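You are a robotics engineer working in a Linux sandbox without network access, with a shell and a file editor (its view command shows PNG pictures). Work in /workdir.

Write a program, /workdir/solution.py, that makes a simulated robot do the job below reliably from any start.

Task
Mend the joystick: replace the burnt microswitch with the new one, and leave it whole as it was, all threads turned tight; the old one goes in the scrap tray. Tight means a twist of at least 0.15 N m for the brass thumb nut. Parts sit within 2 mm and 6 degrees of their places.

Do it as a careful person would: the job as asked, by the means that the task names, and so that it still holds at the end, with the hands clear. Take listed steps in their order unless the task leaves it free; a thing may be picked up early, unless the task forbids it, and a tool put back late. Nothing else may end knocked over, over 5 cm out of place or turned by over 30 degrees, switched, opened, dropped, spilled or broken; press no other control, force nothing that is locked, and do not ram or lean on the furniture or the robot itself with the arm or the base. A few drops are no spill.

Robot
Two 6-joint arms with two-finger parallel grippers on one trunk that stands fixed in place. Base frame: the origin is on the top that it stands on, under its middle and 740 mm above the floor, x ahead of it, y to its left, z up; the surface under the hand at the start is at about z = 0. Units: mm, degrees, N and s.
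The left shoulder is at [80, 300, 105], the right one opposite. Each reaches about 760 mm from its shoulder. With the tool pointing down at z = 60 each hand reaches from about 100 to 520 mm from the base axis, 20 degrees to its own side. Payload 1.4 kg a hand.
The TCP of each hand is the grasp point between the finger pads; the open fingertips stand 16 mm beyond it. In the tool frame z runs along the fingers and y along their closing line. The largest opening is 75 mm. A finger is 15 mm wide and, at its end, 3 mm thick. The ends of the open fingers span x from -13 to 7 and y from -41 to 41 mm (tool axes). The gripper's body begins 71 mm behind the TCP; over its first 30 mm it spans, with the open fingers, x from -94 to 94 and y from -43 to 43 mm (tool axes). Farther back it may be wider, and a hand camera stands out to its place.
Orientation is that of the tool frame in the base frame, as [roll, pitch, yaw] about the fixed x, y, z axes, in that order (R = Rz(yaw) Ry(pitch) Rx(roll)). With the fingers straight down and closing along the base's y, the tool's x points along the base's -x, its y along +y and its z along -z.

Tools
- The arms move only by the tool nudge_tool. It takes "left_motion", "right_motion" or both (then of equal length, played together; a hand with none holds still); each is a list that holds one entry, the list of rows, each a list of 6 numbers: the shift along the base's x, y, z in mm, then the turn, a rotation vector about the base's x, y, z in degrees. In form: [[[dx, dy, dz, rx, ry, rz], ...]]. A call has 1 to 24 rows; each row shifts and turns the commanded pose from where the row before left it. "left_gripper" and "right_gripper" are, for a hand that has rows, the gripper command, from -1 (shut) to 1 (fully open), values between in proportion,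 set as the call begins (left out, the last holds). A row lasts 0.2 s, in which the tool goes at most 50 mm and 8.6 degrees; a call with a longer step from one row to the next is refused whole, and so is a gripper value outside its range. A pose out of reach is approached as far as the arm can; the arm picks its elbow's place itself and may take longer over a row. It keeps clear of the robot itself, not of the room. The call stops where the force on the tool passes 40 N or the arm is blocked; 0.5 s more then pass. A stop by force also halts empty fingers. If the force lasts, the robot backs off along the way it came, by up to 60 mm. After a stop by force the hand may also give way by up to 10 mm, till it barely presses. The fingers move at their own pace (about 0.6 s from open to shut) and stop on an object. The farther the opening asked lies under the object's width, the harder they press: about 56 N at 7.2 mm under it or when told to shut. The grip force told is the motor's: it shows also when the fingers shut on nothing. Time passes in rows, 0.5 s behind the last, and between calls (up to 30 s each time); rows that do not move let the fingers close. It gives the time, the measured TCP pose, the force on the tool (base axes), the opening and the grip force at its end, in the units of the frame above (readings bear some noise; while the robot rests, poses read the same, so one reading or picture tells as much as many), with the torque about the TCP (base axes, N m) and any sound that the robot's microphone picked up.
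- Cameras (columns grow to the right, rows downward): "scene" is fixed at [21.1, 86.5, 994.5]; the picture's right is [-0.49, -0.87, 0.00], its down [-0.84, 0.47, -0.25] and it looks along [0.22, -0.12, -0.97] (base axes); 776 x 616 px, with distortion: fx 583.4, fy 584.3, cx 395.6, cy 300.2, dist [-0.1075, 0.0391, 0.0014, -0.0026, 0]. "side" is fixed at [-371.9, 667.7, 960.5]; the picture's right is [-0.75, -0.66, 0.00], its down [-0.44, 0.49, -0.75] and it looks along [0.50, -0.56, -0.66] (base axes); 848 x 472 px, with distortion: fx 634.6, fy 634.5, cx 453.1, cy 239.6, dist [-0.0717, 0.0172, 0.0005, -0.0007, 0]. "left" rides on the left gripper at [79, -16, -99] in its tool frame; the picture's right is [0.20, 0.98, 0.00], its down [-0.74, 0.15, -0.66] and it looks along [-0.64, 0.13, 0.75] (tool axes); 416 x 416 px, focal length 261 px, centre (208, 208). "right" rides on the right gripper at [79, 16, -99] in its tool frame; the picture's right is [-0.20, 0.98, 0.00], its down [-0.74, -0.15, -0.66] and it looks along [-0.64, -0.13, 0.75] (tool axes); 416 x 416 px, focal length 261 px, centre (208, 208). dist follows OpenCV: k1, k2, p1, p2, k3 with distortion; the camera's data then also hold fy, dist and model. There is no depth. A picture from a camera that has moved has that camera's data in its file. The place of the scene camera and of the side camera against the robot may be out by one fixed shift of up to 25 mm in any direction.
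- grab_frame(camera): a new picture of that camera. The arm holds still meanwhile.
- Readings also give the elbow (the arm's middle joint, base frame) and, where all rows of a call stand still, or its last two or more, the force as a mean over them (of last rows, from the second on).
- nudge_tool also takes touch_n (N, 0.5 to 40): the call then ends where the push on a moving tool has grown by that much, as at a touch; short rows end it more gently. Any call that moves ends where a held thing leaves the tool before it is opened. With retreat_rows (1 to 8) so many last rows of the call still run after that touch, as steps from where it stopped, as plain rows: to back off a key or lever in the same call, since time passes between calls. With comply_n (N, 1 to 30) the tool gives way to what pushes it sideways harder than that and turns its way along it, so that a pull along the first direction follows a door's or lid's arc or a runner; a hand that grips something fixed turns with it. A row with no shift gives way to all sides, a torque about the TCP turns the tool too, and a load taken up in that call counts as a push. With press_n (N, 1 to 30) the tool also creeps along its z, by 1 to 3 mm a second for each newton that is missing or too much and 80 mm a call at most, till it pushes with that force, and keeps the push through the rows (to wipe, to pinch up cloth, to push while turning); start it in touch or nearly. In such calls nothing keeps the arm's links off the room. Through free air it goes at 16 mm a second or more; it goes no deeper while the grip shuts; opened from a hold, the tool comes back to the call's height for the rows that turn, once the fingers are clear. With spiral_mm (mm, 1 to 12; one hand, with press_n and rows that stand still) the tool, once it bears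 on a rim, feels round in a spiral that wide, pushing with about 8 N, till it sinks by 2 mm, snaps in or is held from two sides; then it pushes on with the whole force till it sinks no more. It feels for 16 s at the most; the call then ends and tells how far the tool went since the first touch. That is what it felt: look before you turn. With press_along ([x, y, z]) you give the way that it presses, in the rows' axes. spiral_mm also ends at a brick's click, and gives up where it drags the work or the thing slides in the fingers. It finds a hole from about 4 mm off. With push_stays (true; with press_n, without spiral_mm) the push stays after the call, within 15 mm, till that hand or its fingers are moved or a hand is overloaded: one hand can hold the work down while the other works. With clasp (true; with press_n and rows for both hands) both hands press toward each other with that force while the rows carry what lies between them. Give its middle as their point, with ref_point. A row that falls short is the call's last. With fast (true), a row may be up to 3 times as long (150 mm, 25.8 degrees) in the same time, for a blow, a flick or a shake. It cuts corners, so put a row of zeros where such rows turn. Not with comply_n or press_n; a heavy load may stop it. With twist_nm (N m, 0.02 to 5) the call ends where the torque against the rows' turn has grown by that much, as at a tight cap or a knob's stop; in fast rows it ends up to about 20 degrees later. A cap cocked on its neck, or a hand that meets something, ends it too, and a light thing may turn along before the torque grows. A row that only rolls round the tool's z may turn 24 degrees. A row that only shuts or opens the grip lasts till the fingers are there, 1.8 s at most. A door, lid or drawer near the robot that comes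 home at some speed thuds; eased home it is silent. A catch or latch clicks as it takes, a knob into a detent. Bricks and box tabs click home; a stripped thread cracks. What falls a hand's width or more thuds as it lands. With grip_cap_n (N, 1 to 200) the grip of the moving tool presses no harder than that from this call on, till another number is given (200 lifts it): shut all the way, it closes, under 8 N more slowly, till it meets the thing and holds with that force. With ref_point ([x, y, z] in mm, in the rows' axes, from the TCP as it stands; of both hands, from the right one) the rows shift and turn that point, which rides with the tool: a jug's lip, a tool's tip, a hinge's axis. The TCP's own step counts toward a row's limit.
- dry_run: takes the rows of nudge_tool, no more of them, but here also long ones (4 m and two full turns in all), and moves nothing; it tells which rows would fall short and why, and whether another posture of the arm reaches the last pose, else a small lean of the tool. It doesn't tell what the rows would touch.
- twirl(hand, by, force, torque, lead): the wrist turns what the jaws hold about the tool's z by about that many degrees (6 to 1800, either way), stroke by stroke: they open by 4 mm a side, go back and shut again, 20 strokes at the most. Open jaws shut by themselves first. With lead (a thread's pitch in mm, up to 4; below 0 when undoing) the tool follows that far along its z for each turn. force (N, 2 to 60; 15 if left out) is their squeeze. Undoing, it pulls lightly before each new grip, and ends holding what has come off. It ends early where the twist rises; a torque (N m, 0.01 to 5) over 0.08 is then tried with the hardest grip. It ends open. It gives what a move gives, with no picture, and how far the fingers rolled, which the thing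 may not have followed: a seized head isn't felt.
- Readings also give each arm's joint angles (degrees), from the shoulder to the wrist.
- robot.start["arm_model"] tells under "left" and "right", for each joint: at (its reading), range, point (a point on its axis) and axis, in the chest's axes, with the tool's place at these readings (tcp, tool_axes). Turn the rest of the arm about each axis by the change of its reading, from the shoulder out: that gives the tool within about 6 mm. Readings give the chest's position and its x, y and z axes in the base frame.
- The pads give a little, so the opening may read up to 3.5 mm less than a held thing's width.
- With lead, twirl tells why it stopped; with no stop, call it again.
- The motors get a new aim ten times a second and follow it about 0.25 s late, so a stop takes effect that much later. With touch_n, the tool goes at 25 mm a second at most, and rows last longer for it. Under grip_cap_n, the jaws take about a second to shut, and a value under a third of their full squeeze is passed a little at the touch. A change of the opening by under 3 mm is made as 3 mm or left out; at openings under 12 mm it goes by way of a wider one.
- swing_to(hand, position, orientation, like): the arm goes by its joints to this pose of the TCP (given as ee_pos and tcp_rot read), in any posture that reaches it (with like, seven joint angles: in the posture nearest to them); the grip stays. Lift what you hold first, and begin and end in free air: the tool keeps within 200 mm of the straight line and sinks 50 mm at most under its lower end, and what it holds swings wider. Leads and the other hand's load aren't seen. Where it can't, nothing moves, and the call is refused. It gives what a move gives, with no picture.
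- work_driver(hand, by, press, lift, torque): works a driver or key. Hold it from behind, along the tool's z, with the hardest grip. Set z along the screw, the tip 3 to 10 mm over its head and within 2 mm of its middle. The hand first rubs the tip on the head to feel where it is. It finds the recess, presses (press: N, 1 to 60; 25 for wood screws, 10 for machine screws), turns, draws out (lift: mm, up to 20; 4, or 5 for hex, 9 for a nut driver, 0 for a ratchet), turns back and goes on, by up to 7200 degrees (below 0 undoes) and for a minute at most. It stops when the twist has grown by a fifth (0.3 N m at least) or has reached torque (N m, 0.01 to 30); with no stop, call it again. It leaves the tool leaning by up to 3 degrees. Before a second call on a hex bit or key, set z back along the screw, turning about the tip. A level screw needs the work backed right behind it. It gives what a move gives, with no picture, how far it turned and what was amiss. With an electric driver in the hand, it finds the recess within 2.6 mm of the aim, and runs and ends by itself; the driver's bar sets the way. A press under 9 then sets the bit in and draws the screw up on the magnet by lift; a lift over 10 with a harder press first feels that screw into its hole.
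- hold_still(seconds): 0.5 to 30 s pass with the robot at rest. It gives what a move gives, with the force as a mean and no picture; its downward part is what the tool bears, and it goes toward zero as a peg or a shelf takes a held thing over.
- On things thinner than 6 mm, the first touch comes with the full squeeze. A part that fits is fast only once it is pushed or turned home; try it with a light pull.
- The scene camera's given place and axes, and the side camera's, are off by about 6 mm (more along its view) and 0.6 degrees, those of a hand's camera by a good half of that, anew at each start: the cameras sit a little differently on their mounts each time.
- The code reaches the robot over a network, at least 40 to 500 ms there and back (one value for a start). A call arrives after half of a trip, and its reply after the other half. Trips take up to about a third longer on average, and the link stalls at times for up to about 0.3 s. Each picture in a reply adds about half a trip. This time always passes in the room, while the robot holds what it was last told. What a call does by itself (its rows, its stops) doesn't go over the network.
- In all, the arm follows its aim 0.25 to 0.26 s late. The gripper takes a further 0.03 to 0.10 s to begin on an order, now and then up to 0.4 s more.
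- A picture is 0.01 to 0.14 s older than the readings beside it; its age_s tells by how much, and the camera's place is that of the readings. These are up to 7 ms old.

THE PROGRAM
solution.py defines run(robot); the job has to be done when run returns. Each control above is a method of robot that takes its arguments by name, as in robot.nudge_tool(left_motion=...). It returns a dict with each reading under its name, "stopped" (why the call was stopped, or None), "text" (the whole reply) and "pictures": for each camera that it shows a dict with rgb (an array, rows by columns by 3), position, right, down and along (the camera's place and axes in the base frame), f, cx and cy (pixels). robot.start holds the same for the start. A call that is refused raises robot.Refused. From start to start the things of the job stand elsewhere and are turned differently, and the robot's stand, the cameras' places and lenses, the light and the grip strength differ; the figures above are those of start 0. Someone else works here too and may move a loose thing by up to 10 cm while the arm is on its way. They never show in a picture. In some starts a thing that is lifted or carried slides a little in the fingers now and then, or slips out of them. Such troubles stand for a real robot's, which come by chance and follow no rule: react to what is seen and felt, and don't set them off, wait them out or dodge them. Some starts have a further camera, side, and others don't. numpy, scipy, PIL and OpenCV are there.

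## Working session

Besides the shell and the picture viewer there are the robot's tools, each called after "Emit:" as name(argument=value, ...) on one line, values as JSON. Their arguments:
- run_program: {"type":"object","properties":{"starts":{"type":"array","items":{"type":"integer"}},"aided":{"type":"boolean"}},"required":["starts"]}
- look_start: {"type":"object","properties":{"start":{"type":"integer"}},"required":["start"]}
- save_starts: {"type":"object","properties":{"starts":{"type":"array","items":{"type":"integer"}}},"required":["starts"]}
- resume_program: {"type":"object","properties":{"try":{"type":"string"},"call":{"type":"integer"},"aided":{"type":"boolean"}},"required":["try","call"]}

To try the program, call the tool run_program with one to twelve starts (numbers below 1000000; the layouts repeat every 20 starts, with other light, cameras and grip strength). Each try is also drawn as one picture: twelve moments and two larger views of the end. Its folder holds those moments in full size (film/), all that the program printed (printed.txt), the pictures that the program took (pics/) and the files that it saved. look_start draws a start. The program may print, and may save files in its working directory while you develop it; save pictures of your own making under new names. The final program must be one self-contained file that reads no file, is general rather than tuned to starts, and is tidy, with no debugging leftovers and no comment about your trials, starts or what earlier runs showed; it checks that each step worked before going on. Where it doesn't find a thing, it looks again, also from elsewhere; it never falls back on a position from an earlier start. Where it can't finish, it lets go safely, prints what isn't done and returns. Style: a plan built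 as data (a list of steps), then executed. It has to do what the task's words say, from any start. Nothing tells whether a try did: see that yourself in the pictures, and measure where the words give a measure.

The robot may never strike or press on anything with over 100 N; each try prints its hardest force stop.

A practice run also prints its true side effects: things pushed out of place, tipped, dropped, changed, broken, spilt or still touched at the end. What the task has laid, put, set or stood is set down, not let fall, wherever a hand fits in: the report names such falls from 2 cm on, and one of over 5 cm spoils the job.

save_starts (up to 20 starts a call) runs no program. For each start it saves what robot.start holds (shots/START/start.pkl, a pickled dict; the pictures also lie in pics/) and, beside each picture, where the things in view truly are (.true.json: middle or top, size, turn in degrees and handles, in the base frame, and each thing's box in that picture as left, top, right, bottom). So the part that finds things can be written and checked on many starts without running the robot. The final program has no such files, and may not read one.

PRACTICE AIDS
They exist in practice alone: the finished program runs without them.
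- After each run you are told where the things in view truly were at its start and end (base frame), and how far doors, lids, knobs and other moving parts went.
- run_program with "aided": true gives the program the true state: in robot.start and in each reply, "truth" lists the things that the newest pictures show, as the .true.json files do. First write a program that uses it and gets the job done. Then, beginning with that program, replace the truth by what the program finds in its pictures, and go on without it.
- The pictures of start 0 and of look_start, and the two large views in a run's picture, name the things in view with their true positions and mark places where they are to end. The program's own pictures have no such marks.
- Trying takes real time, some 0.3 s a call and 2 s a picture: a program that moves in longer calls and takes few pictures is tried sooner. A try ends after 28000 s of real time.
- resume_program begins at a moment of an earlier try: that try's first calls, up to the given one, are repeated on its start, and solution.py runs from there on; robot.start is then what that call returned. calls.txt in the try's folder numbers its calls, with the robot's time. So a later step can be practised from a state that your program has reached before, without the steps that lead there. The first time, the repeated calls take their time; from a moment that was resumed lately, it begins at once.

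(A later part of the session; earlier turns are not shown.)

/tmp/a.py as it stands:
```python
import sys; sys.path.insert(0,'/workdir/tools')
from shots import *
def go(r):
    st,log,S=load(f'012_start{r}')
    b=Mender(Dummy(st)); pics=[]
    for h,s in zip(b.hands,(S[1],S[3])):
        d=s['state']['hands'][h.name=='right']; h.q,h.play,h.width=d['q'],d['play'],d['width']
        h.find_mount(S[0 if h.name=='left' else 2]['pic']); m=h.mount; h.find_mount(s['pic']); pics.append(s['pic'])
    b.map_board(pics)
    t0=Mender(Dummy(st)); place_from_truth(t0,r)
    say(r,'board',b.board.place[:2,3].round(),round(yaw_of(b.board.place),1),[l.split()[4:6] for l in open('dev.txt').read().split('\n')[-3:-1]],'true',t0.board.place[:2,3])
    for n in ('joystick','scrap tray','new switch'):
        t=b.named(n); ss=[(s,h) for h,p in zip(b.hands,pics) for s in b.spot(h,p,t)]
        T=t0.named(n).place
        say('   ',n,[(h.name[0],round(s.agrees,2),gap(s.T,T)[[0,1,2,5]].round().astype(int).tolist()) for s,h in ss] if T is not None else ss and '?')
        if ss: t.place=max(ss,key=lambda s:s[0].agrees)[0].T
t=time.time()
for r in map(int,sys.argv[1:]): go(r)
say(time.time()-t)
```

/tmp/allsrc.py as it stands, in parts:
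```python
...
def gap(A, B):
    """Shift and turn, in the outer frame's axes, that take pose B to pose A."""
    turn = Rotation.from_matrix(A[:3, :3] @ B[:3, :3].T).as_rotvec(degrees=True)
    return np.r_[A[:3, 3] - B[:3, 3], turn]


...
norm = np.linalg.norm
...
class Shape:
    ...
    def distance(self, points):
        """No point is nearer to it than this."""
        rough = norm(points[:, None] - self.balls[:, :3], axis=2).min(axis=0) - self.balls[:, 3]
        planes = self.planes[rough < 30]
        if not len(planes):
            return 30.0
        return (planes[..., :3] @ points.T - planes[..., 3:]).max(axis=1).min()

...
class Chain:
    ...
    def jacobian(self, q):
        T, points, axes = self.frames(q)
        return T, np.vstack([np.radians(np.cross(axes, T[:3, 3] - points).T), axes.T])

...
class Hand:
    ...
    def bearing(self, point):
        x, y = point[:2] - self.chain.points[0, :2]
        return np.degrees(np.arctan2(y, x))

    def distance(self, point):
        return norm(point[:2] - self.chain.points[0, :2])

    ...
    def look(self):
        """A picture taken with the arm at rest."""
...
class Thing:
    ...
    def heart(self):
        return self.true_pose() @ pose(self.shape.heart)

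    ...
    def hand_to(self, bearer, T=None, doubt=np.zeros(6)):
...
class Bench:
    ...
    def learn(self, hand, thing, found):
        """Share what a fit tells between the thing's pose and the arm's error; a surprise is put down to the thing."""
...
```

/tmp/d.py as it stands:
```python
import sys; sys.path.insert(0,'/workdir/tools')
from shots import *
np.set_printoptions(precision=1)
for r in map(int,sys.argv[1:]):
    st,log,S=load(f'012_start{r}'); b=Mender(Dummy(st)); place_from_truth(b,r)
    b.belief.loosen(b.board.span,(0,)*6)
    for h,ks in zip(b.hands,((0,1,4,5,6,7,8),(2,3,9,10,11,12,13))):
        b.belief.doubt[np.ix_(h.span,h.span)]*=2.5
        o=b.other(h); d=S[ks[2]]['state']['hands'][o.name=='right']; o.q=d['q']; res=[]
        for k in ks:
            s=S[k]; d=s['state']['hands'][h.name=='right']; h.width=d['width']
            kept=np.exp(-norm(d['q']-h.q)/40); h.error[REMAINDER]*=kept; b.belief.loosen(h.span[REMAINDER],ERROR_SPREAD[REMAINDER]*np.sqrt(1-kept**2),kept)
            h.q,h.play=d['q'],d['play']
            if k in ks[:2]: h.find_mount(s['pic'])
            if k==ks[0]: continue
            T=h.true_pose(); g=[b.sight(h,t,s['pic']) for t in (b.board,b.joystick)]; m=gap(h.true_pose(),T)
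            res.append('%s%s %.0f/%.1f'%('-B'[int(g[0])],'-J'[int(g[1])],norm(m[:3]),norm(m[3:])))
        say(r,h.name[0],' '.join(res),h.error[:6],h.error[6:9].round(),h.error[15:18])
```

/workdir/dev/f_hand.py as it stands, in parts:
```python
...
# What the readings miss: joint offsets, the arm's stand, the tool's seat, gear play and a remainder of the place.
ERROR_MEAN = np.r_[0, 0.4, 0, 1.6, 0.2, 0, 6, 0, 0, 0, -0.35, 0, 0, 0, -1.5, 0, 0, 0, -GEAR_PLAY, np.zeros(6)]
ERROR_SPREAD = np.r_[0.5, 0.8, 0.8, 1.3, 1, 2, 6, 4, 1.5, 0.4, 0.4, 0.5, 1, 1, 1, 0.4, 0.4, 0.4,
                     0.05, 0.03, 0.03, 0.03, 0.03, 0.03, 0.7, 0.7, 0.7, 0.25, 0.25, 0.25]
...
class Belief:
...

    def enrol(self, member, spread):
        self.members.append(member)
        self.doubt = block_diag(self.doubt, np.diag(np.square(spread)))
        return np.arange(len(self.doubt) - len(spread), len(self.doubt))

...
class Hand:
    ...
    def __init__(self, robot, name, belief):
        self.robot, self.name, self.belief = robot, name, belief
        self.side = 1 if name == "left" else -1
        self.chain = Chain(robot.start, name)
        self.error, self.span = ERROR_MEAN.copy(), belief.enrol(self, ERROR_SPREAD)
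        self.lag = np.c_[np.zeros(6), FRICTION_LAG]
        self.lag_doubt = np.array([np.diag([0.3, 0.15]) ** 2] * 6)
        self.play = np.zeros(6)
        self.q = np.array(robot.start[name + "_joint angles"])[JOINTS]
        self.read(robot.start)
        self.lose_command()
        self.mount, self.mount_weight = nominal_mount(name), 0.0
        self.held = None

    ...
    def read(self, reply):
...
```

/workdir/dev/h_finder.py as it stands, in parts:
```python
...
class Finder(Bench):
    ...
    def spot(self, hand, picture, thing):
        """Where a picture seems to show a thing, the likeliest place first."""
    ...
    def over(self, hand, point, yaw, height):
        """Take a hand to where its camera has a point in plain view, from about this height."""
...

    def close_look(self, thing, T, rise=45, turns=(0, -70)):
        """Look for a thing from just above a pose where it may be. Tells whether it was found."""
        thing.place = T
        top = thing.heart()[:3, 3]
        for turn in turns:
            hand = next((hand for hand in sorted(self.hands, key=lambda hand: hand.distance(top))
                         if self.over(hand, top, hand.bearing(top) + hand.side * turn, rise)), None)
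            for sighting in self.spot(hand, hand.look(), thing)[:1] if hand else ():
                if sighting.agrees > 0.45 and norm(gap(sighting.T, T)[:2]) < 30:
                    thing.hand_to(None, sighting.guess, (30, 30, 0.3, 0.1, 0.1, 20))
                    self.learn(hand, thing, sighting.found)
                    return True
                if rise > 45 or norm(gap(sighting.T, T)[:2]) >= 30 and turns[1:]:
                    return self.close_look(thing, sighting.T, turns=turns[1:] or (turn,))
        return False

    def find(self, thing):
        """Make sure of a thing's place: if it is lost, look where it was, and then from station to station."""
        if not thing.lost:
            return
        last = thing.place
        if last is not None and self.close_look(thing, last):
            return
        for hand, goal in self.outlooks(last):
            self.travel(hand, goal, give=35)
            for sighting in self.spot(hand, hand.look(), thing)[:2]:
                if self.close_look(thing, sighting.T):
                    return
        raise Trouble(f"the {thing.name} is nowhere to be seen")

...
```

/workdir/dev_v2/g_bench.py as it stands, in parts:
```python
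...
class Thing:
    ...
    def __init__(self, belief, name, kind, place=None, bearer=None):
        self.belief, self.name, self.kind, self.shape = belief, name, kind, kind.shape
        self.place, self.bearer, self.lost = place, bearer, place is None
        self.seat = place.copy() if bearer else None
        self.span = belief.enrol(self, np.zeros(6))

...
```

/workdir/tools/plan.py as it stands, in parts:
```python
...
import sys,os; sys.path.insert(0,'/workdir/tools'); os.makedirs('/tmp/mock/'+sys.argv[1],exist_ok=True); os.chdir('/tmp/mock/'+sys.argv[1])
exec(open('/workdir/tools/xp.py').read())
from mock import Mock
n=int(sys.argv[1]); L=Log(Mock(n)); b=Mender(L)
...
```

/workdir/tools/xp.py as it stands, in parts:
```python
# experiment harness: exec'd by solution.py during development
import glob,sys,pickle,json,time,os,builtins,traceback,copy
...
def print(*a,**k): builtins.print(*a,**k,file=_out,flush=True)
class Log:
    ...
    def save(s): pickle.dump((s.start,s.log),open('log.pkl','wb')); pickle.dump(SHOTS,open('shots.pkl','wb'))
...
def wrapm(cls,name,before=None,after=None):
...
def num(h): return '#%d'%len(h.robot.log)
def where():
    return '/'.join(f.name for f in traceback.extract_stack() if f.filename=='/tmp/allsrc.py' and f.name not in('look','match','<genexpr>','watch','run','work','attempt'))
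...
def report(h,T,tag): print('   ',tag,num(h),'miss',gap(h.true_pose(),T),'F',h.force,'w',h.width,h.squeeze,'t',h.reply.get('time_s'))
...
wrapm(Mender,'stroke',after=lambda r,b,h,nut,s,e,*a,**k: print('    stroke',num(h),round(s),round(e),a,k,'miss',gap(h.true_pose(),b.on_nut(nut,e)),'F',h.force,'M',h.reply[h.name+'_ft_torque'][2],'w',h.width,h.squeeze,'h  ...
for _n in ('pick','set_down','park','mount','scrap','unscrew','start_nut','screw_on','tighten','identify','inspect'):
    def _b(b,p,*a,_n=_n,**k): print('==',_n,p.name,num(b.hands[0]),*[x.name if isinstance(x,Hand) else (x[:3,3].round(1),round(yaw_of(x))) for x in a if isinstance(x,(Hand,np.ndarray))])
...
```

```bash
cd /workdir && python3 - <<'E'
def sub(path, old, new):
    s=open(path).read()
    assert s.count(old)==1,(path,old,s.count(old))
    open(path,'w').write(s.replace(old,new))
P='dev/f_hand.py'
sub(P,"ERROR_MEAN = np.r_[0, 0.4, 0, 1.6, 0.2, 0, 6, 0, 0,","ERROR_MEAN = np.r_[0, 0.4, 0, 0.6, 0, 0, 2.5, 0, 0,")
sub(P,"ERROR_SPREAD = np.r_[0.5, 0.8, 0.8, 1.3, 1, 2, 6, 4, 1.5,","ERROR_SPREAD = np.r_[0.5, 0.8, 0.8, 2.4, 1.8, 2.6, 3.5, 3.5, 1.5,")
sub(P,'''    def enrol(self, member, spread):
        self.members.append(member)
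        self.doubt = block_diag(self.doubt, np.diag(np.square(spread)))
        return np.arange(len(self.doubt) - len(spread), len(self.doubt))''','''    def enrol(self, member, doubt):
        self.members.append(member)
        self.doubt = block_diag(self.doubt, doubt)
        return np.arange(len(self.doubt) - len(doubt), len(self.doubt))''')
sub(P,'''        self.error, self.span = ERROR_MEAN.copy(), belief.enrol(self, ERROR_SPREAD)
''','''        self.q = np.array(robot.start[name + "_joint angles"])[JOINTS]
        spread = np.diag(ERROR_SPREAD)   # the tool's place is read far better than its joints' offsets alone would leave it
        spread[6:8, :6] = -self.chain.jacobian(self.q)[1][:2] * ERROR_SPREAD[:6]
        self.error, self.span = ERROR_MEAN.copy(), belief.enrol(self, spread @ spread.T)
''')
sub(P,'''        self.play = np.zeros(6)
        self.q = np.array(robot.start[name + "_joint angles"])[JOINTS]
''','''        self.play = np.zeros(6)
''')
sub('dev/g_bench.py',"belief.enrol(self, np.zeros(6))","belief.enrol(self, np.zeros((6, 6)))")
E
sed -i 's/        b.belief.doubt\[np.ix_(h.span,h.span)\]\*=2.5//' /tmp/d.py
export OMP_NUM_THREADS=1 OPENBLAS_NUM_THREADS=1; python3 /tmp/d.py 0 1 2 3 5 6 > /tmp/o1 2>&1 & python3 /tmp/d.py 8 9 12 13 16 19 > /tmp/o2 2>&1; wait; cat /tmp/o1 /tmp/o2 | cut -c1-70;  python3 /tmp/a.py 0 1 2 3 5 6 > /tmp/o1 2>&1 & python3 /tmp/a.py 8 9 12 13 16 19 > /tmp/o2 2>&1; wait; cat /tmp/o1 /tmp/o2 | sed 's/np.float64//g' | tr -d "'(),"
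```

```text
0 l BJ 1/2.5 BJ 1/0.7 BJ 2/0.4 BJ 1/0.2 B- 1/0.2 BJ 1/0.2 [ 0.2  0.5  
0 r BJ 7/3.4 BJ 3/1.0 BJ 0/0.2 BJ 1/0.3 B- 1/0.3 BJ 1/0.3 [-0.2  0.3  
1 l BJ 6/2.5 BJ 5/0.9 BJ 1/0.6 BJ 1/0.2 B- 1/0.3 BJ 1/0.2 [0.1 0.1 0.3
1 r BJ 5/1.4 BJ 3/0.7 BJ 1/0.3 BJ 2/0.3 B- 1/0.4 BJ 1/0.3 [ 0.1  0.4  
2 l BJ 5/1.9 BJ 2/0.5 BJ 1/0.1 BJ 1/0.1 BJ 1/0.1 BJ 2/0.4 [0.2 0.6 0.4
2 r BJ 3/3.9 BJ 6/0.8 BJ 1/0.4 BJ 1/0.3 B- 1/0.3 BJ 2/0.3 [ 0.3  0.1  
3 l BJ 5/6.9 BJ 8/1.0 BJ 1/0.3 BJ 1/0.1 B- 1/0.4 BJ 1/0.2 [ 0.  -0.5  
3 r BJ 5/4.2 BJ 1/0.7 BJ 1/0.3 BJ 1/0.3 B- 1/0.2 BJ 1/0.3 [-0.1  0.5 -
5 l BJ 7/3.5 BJ 3/0.4 BJ 1/0.2 BJ 1/0.1 BJ 2/0.3 BJ 2/0.3 [ 0.2  0.4 -
5 r BJ 3/2.2 BJ 3/0.3 BJ 0/0.5 BJ 1/0.2 B- 0/0.1 BJ 1/0.3 [ 0.2  0.2  
6 l BJ 7/4.5 BJ 6/0.4 BJ 1/0.2 BJ 1/0.2 BJ 1/0.1 BJ 1/0.2 [ 0.7  0.3 -
6 r BJ 5/2.8 BJ 6/0.8 BJ 1/0.5 BJ 1/0.3 B- 1/0.1 BJ 2/0.1 [0.4 0.1 0.5
8 l BJ 8/3.3 BJ 7/0.8 BJ 2/0.3 BJ 1/0.2 B- 2/0.2 BJ 2/0.3 [ 0.1  0.4  
8 r BJ 10/6.5 BJ 7/0.9 BJ 2/0.3 BJ 2/0.7 BJ 1/0.2 BJ 1/0.3 [-0.   1.  
9 l BJ 3/2.3 BJ 3/0.7 BJ 2/0.3 BJ 1/0.2 B- 1/0.2 BJ 0/0.2 [-0.4  0.4  
9 r BJ 6/2.7 BJ 3/0.4 BJ 0/0.6 BJ 0/0.4 B- 1/0.1 BJ 1/0.3 [ 0.5 -0.4  
12 l BJ 2/1.6 BJ 2/0.7 BJ 1/0.2 BJ 1/0.3 B- 1/0.2 BJ 1/0.4 [ 0.   0.8 
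12 r BJ 5/3.0 BJ 5/0.7 BJ 2/0.5 BJ 1/0.3 B- 1/0.3 BJ 1/0.3 [-0.3  0.6 
13 l BJ 7/4.1 BJ 3/0.7 BJ 1/0.4 BJ 1/0.4 B- 0/0.2 BJ 1/0.1 [ 0.1  0.3 
13 r BJ 7/2.2 BJ 4/0.5 BJ 1/0.3 BJ 1/0.2 BJ 2/0.1 BJ 1/0.3 [ 0.4  0.6 
16 l BJ 8/4.7 BJ 6/0.7 BJ 3/0.2 BJ 2/0.3 B- 2/0.3 BJ 1/0.4 [-0.2  0.2 
16 r BJ 4/1.9 BJ 1/0.4 BJ 1/0.5 BJ 1/0.3 B- 1/0.3 BJ 1/0.2 [ 0.2  0.4 
19 l BJ 6/3.4 BJ 1/0.5 BJ 1/0.3 BJ 1/0.3 B- 1/0.3 BJ 1/0.1 [ 0.1  0.5 
19 r BJ 5/2.3 BJ 2/0.6 BJ 2/0.3 BJ 1/0.3 B- 1/0.3 BJ 2/0.2 [-0.   0.6 
0 board [323. -10.] 0.5 [[0.91 58] [0.89 60]] true [320. -10.]
    joystick [l 0.33 [18 -2 0 13] l 0.23 [-22 30 0 -88] r 0.27 [1 -12 0 -1]]
    scrap tray [l 0.29 [40 42 0 90] r 0.58 [5 2 0 1]]
    new switch [l 0.63 [1 -2 0 -4]]
1 board [271. -63.] -0.7 [[0.79 43] [0.85 37]] true [270. -60.]
    joystick [r 0.57 [1 2 0 0]]
    scrap tray [r 0.62 [1 5 0 -1]]
    new switch [l 0.65 [3 0 0 2]]
2 board [326.  91.] -0.1 [[0.92 26] [0.90 47]] true [320.  90.]
    joystick [l 0.64 [6 -5 0 0]]
    scrap tray []
    new switch [l 0.62 [4 -4 0 -1] r 0.41 [156 42 10 78]]
3 board [275. -13.] -0.4 [[0.80 43] [0.91 51]] true [270. -10.]
    joystick []
    scrap tray [r 0.6 [4 -5 0 -1]]
    new switch [r 0.67 [3 -1 0 -163]]
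5 board [324.  88.] -0.8 [[0.85 46] [0.90 47]] true [320.  90.]
    joystick [l 0.56 [3 -2 0 -1]]
    scrap tray []
    new switch [l 0.55 [4 -2 0 -1] r 0.38 [10 -62 0 -134]]
6 board [320.  94.] -0.0 [[0.92 36] [0.91 38]] true [320.  90.]
    joystick []
    scrap tray [r 0.37 [-1 -4 0 180]]
    new switch [l 0.71 [-2 -9 0 -6]]
22.549174785614014
8 board [321. -65.] -0.8 [[0.88 47] [0.82 49]] true [320. -60.]
    joystick [r 0.56 [2 -2 0 -1]]
    scrap tray [r 0.57 [-3 -5 0 179]]
    new switch [l 0.69 [-2 -5 0 -24] l 0.49 [115 -157 10 -122]]
9 board [322.  -5.] 0.2 [[0.83 66] [0.86 53]] true [320. -10.]
    joystick [l 0.58 [3 0 0 1]]
    scrap tray [r 0.53 [3 6 0 1]]
    new switch [l 0.62 [3 5 0 1]]
12 board [270.  85.] 0.2 [[0.92 42] [0.91 51]] true [270.  90.]
    joystick [l 0.74 [0 -4 0 0] l 0.26 [0 -28 0 0]]
    scrap tray [r 0.47 [1 -10 0 0]]
    new switch [l 0.58 [-1 -4 0 -5] l 0.31 [86 -44 10 -110]]
13 board [ 321. -111.] 0.3 [[0.86 44] [0.86 42]] true [ 320. -110.]
    joystick [r 0.69 [2 5 0 0]]
    scrap tray [r 0.72 [1 2 0 0]]
    new switch [r 0.71 [1 1 0 2]]
16 board [332.  -4.] 1.5 [[0.91 62] [0.80 52]] true [320. -10.]
    joystick [l 0.36 [22 -3 0 9]]
    scrap tray [r 0.64 [8 4 0 2]]
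    new switch [l 0.62 [7 5 0 4] l 0.39 [-66 -231 0 -61] r 0.32 [-63 -172 0 109]]
19 board [321. -60.] 0.3 [[0.91 56] [0.90 41]] true [320. -60.]
    joystick [r 0.61 [0 1 0 1]]
    scrap tray [r 0.67 [1 -2 0 0]]
    new switch [l 0.71 [0 1 0 2] l 0.37 [-37 -235 0 -6]]
22.33712863922119
```

```bash
cd /workdir && python3 - <<'E'
P='dev/h_finder.py'
s=open(P).read()
a=s.index('    def close_look(');b=s.index('    def find(self')
s=s[:a]+'''    def close_look(self, thing, T):
        """Look for a thing from just above a pose where it may be, and again if it shows elsewhere or poorly."""
        for turn in (0, -70, 60):
            thing.place = T
            top, height = thing.heart()[:3, 3], 40 + int(0.3 * max(thing.kind.size))
            hand = next((hand for hand in sorted(self.hands, key=lambda hand: hand.distance(top))
                         if self.over(hand, top, hand.bearing(top) + hand.side * turn, height)), None)
            sightings = self.spot(hand, hand.look(), thing) if hand else []
            if sightings and sightings[0].agrees > 0.5 and norm(gap(sightings[0].T, T)[:2]) < 35:
                thing.hand_to(None, sightings[0].guess, (30, 30, 0.3, 0.1, 0.1, 20))
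                self.learn(hand, thing, sightings[0].found)
                return True
            if sightings:
                T = sightings[0].T
            elif turn:
                break
        return False

'''+s[b:]
open(P,'w').write(s)
s=open('tools/xp.py').read()
s=s.replace("'screw_on','tighten','identify','inspect')","'screw_on','tighten','identify','close_look')")
s+='''
wrapm(Mender,'__init__',after=lambda r,b,*a: CUR.__setitem__('b',b))
wrapm(Hand,'come_down',after=lambda r,h,T: report(h,T,'come_down'))
wrapm(Mender,'check_hold',before=lambda b,h,n: 'tighten' in where() and 'stroke' not in where() and print('    twist',num(h),h.twist,h.squeeze,h.width))
def _sink(r,b,h,T,short): print('    SINK',r,short)
wrapm(Carrier,'sink',after=_sink)
_attempt=attempt
def attempt(m,skill,name,troubles):
    L=m.hands[0].robot; print('STEP',skill,name,num(m.hands[0]),'t',L.log[-1][2].get('time_s') if L.log else 0)
    return _attempt(m,skill,name,troubles)
_run=run
def run(robot):
    L=Log(robot)
    try: _run(L)
    except Exception: print('CRASH',traceback.format_exc())
    finally:
        L.save(); print('END',max(r.get('time_s',0) for n,k,r in L.log),len(L.log),'cpu',time.process_time())
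'''
open('tools/xp.py','w').write(s)
open('solution.py','w').write("exec(open('/workdir/tools/xp.py').read())\n")
E
export OMP_NUM_THREADS=1 OPENBLAS_NUM_THREADS=1; time (for n in 3 1 0 5 9 13; do echo $n; done | xargs -P2 -n1 python3 tools/plan.py); grep -n "==" /tmp/mock/3/dev.txt | sed -n 14,24p
```

```text
1 [198.0, -60.0] ok cpu 11 t 593.8 r.r.r.r.r.rlrrrrr
0 [248.0, -10.0] ok cpu 14 t 633.6 l.r.l.r.l.rllrlrl
3 [198.0, -10.0] ok cpu 28 t 663.4 l.r.l.r.l.rl.llrlrl
5 [248.0, 90.0] ok cpu 11 t 598.8 l.l.l.l.l.lllllll
9 [248.0, -10.0] ok cpu 14 t 634.4 l.r.l.r.l.rllrlrl
13 [248.0, -110.0] ok cpu 11 t 589.4 r.r.r.r.r.rrrrrrr
181:== set_down gate plate #86 (array([ 320., -160.,   10.]), -45)
194:== park link board #92
195:== pick link board #92 left (array([-0. ,  2.5, 17.9]), 90)
208:== set_down link board #98 (array([320., 170.,  10.]), 45)
221:== scrap burnt switch #104
222:== pick burnt switch #104 right (array([-0. ,  3.5, 18.1]), 90)
251:== mount new switch #118
252:== pick new switch #118 left (array([ 3.5, -0. , 18.1]), 0)
265:== set_down new switch #124 (array([188., 110.,  10.]), 90)
278:== pick new switch #130 left (array([-0. ,  3.5, 18.1]), 90)
303:== mount link board #142
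real	0m48.807s
user	1m30.600s
sys	0m0.261s
```

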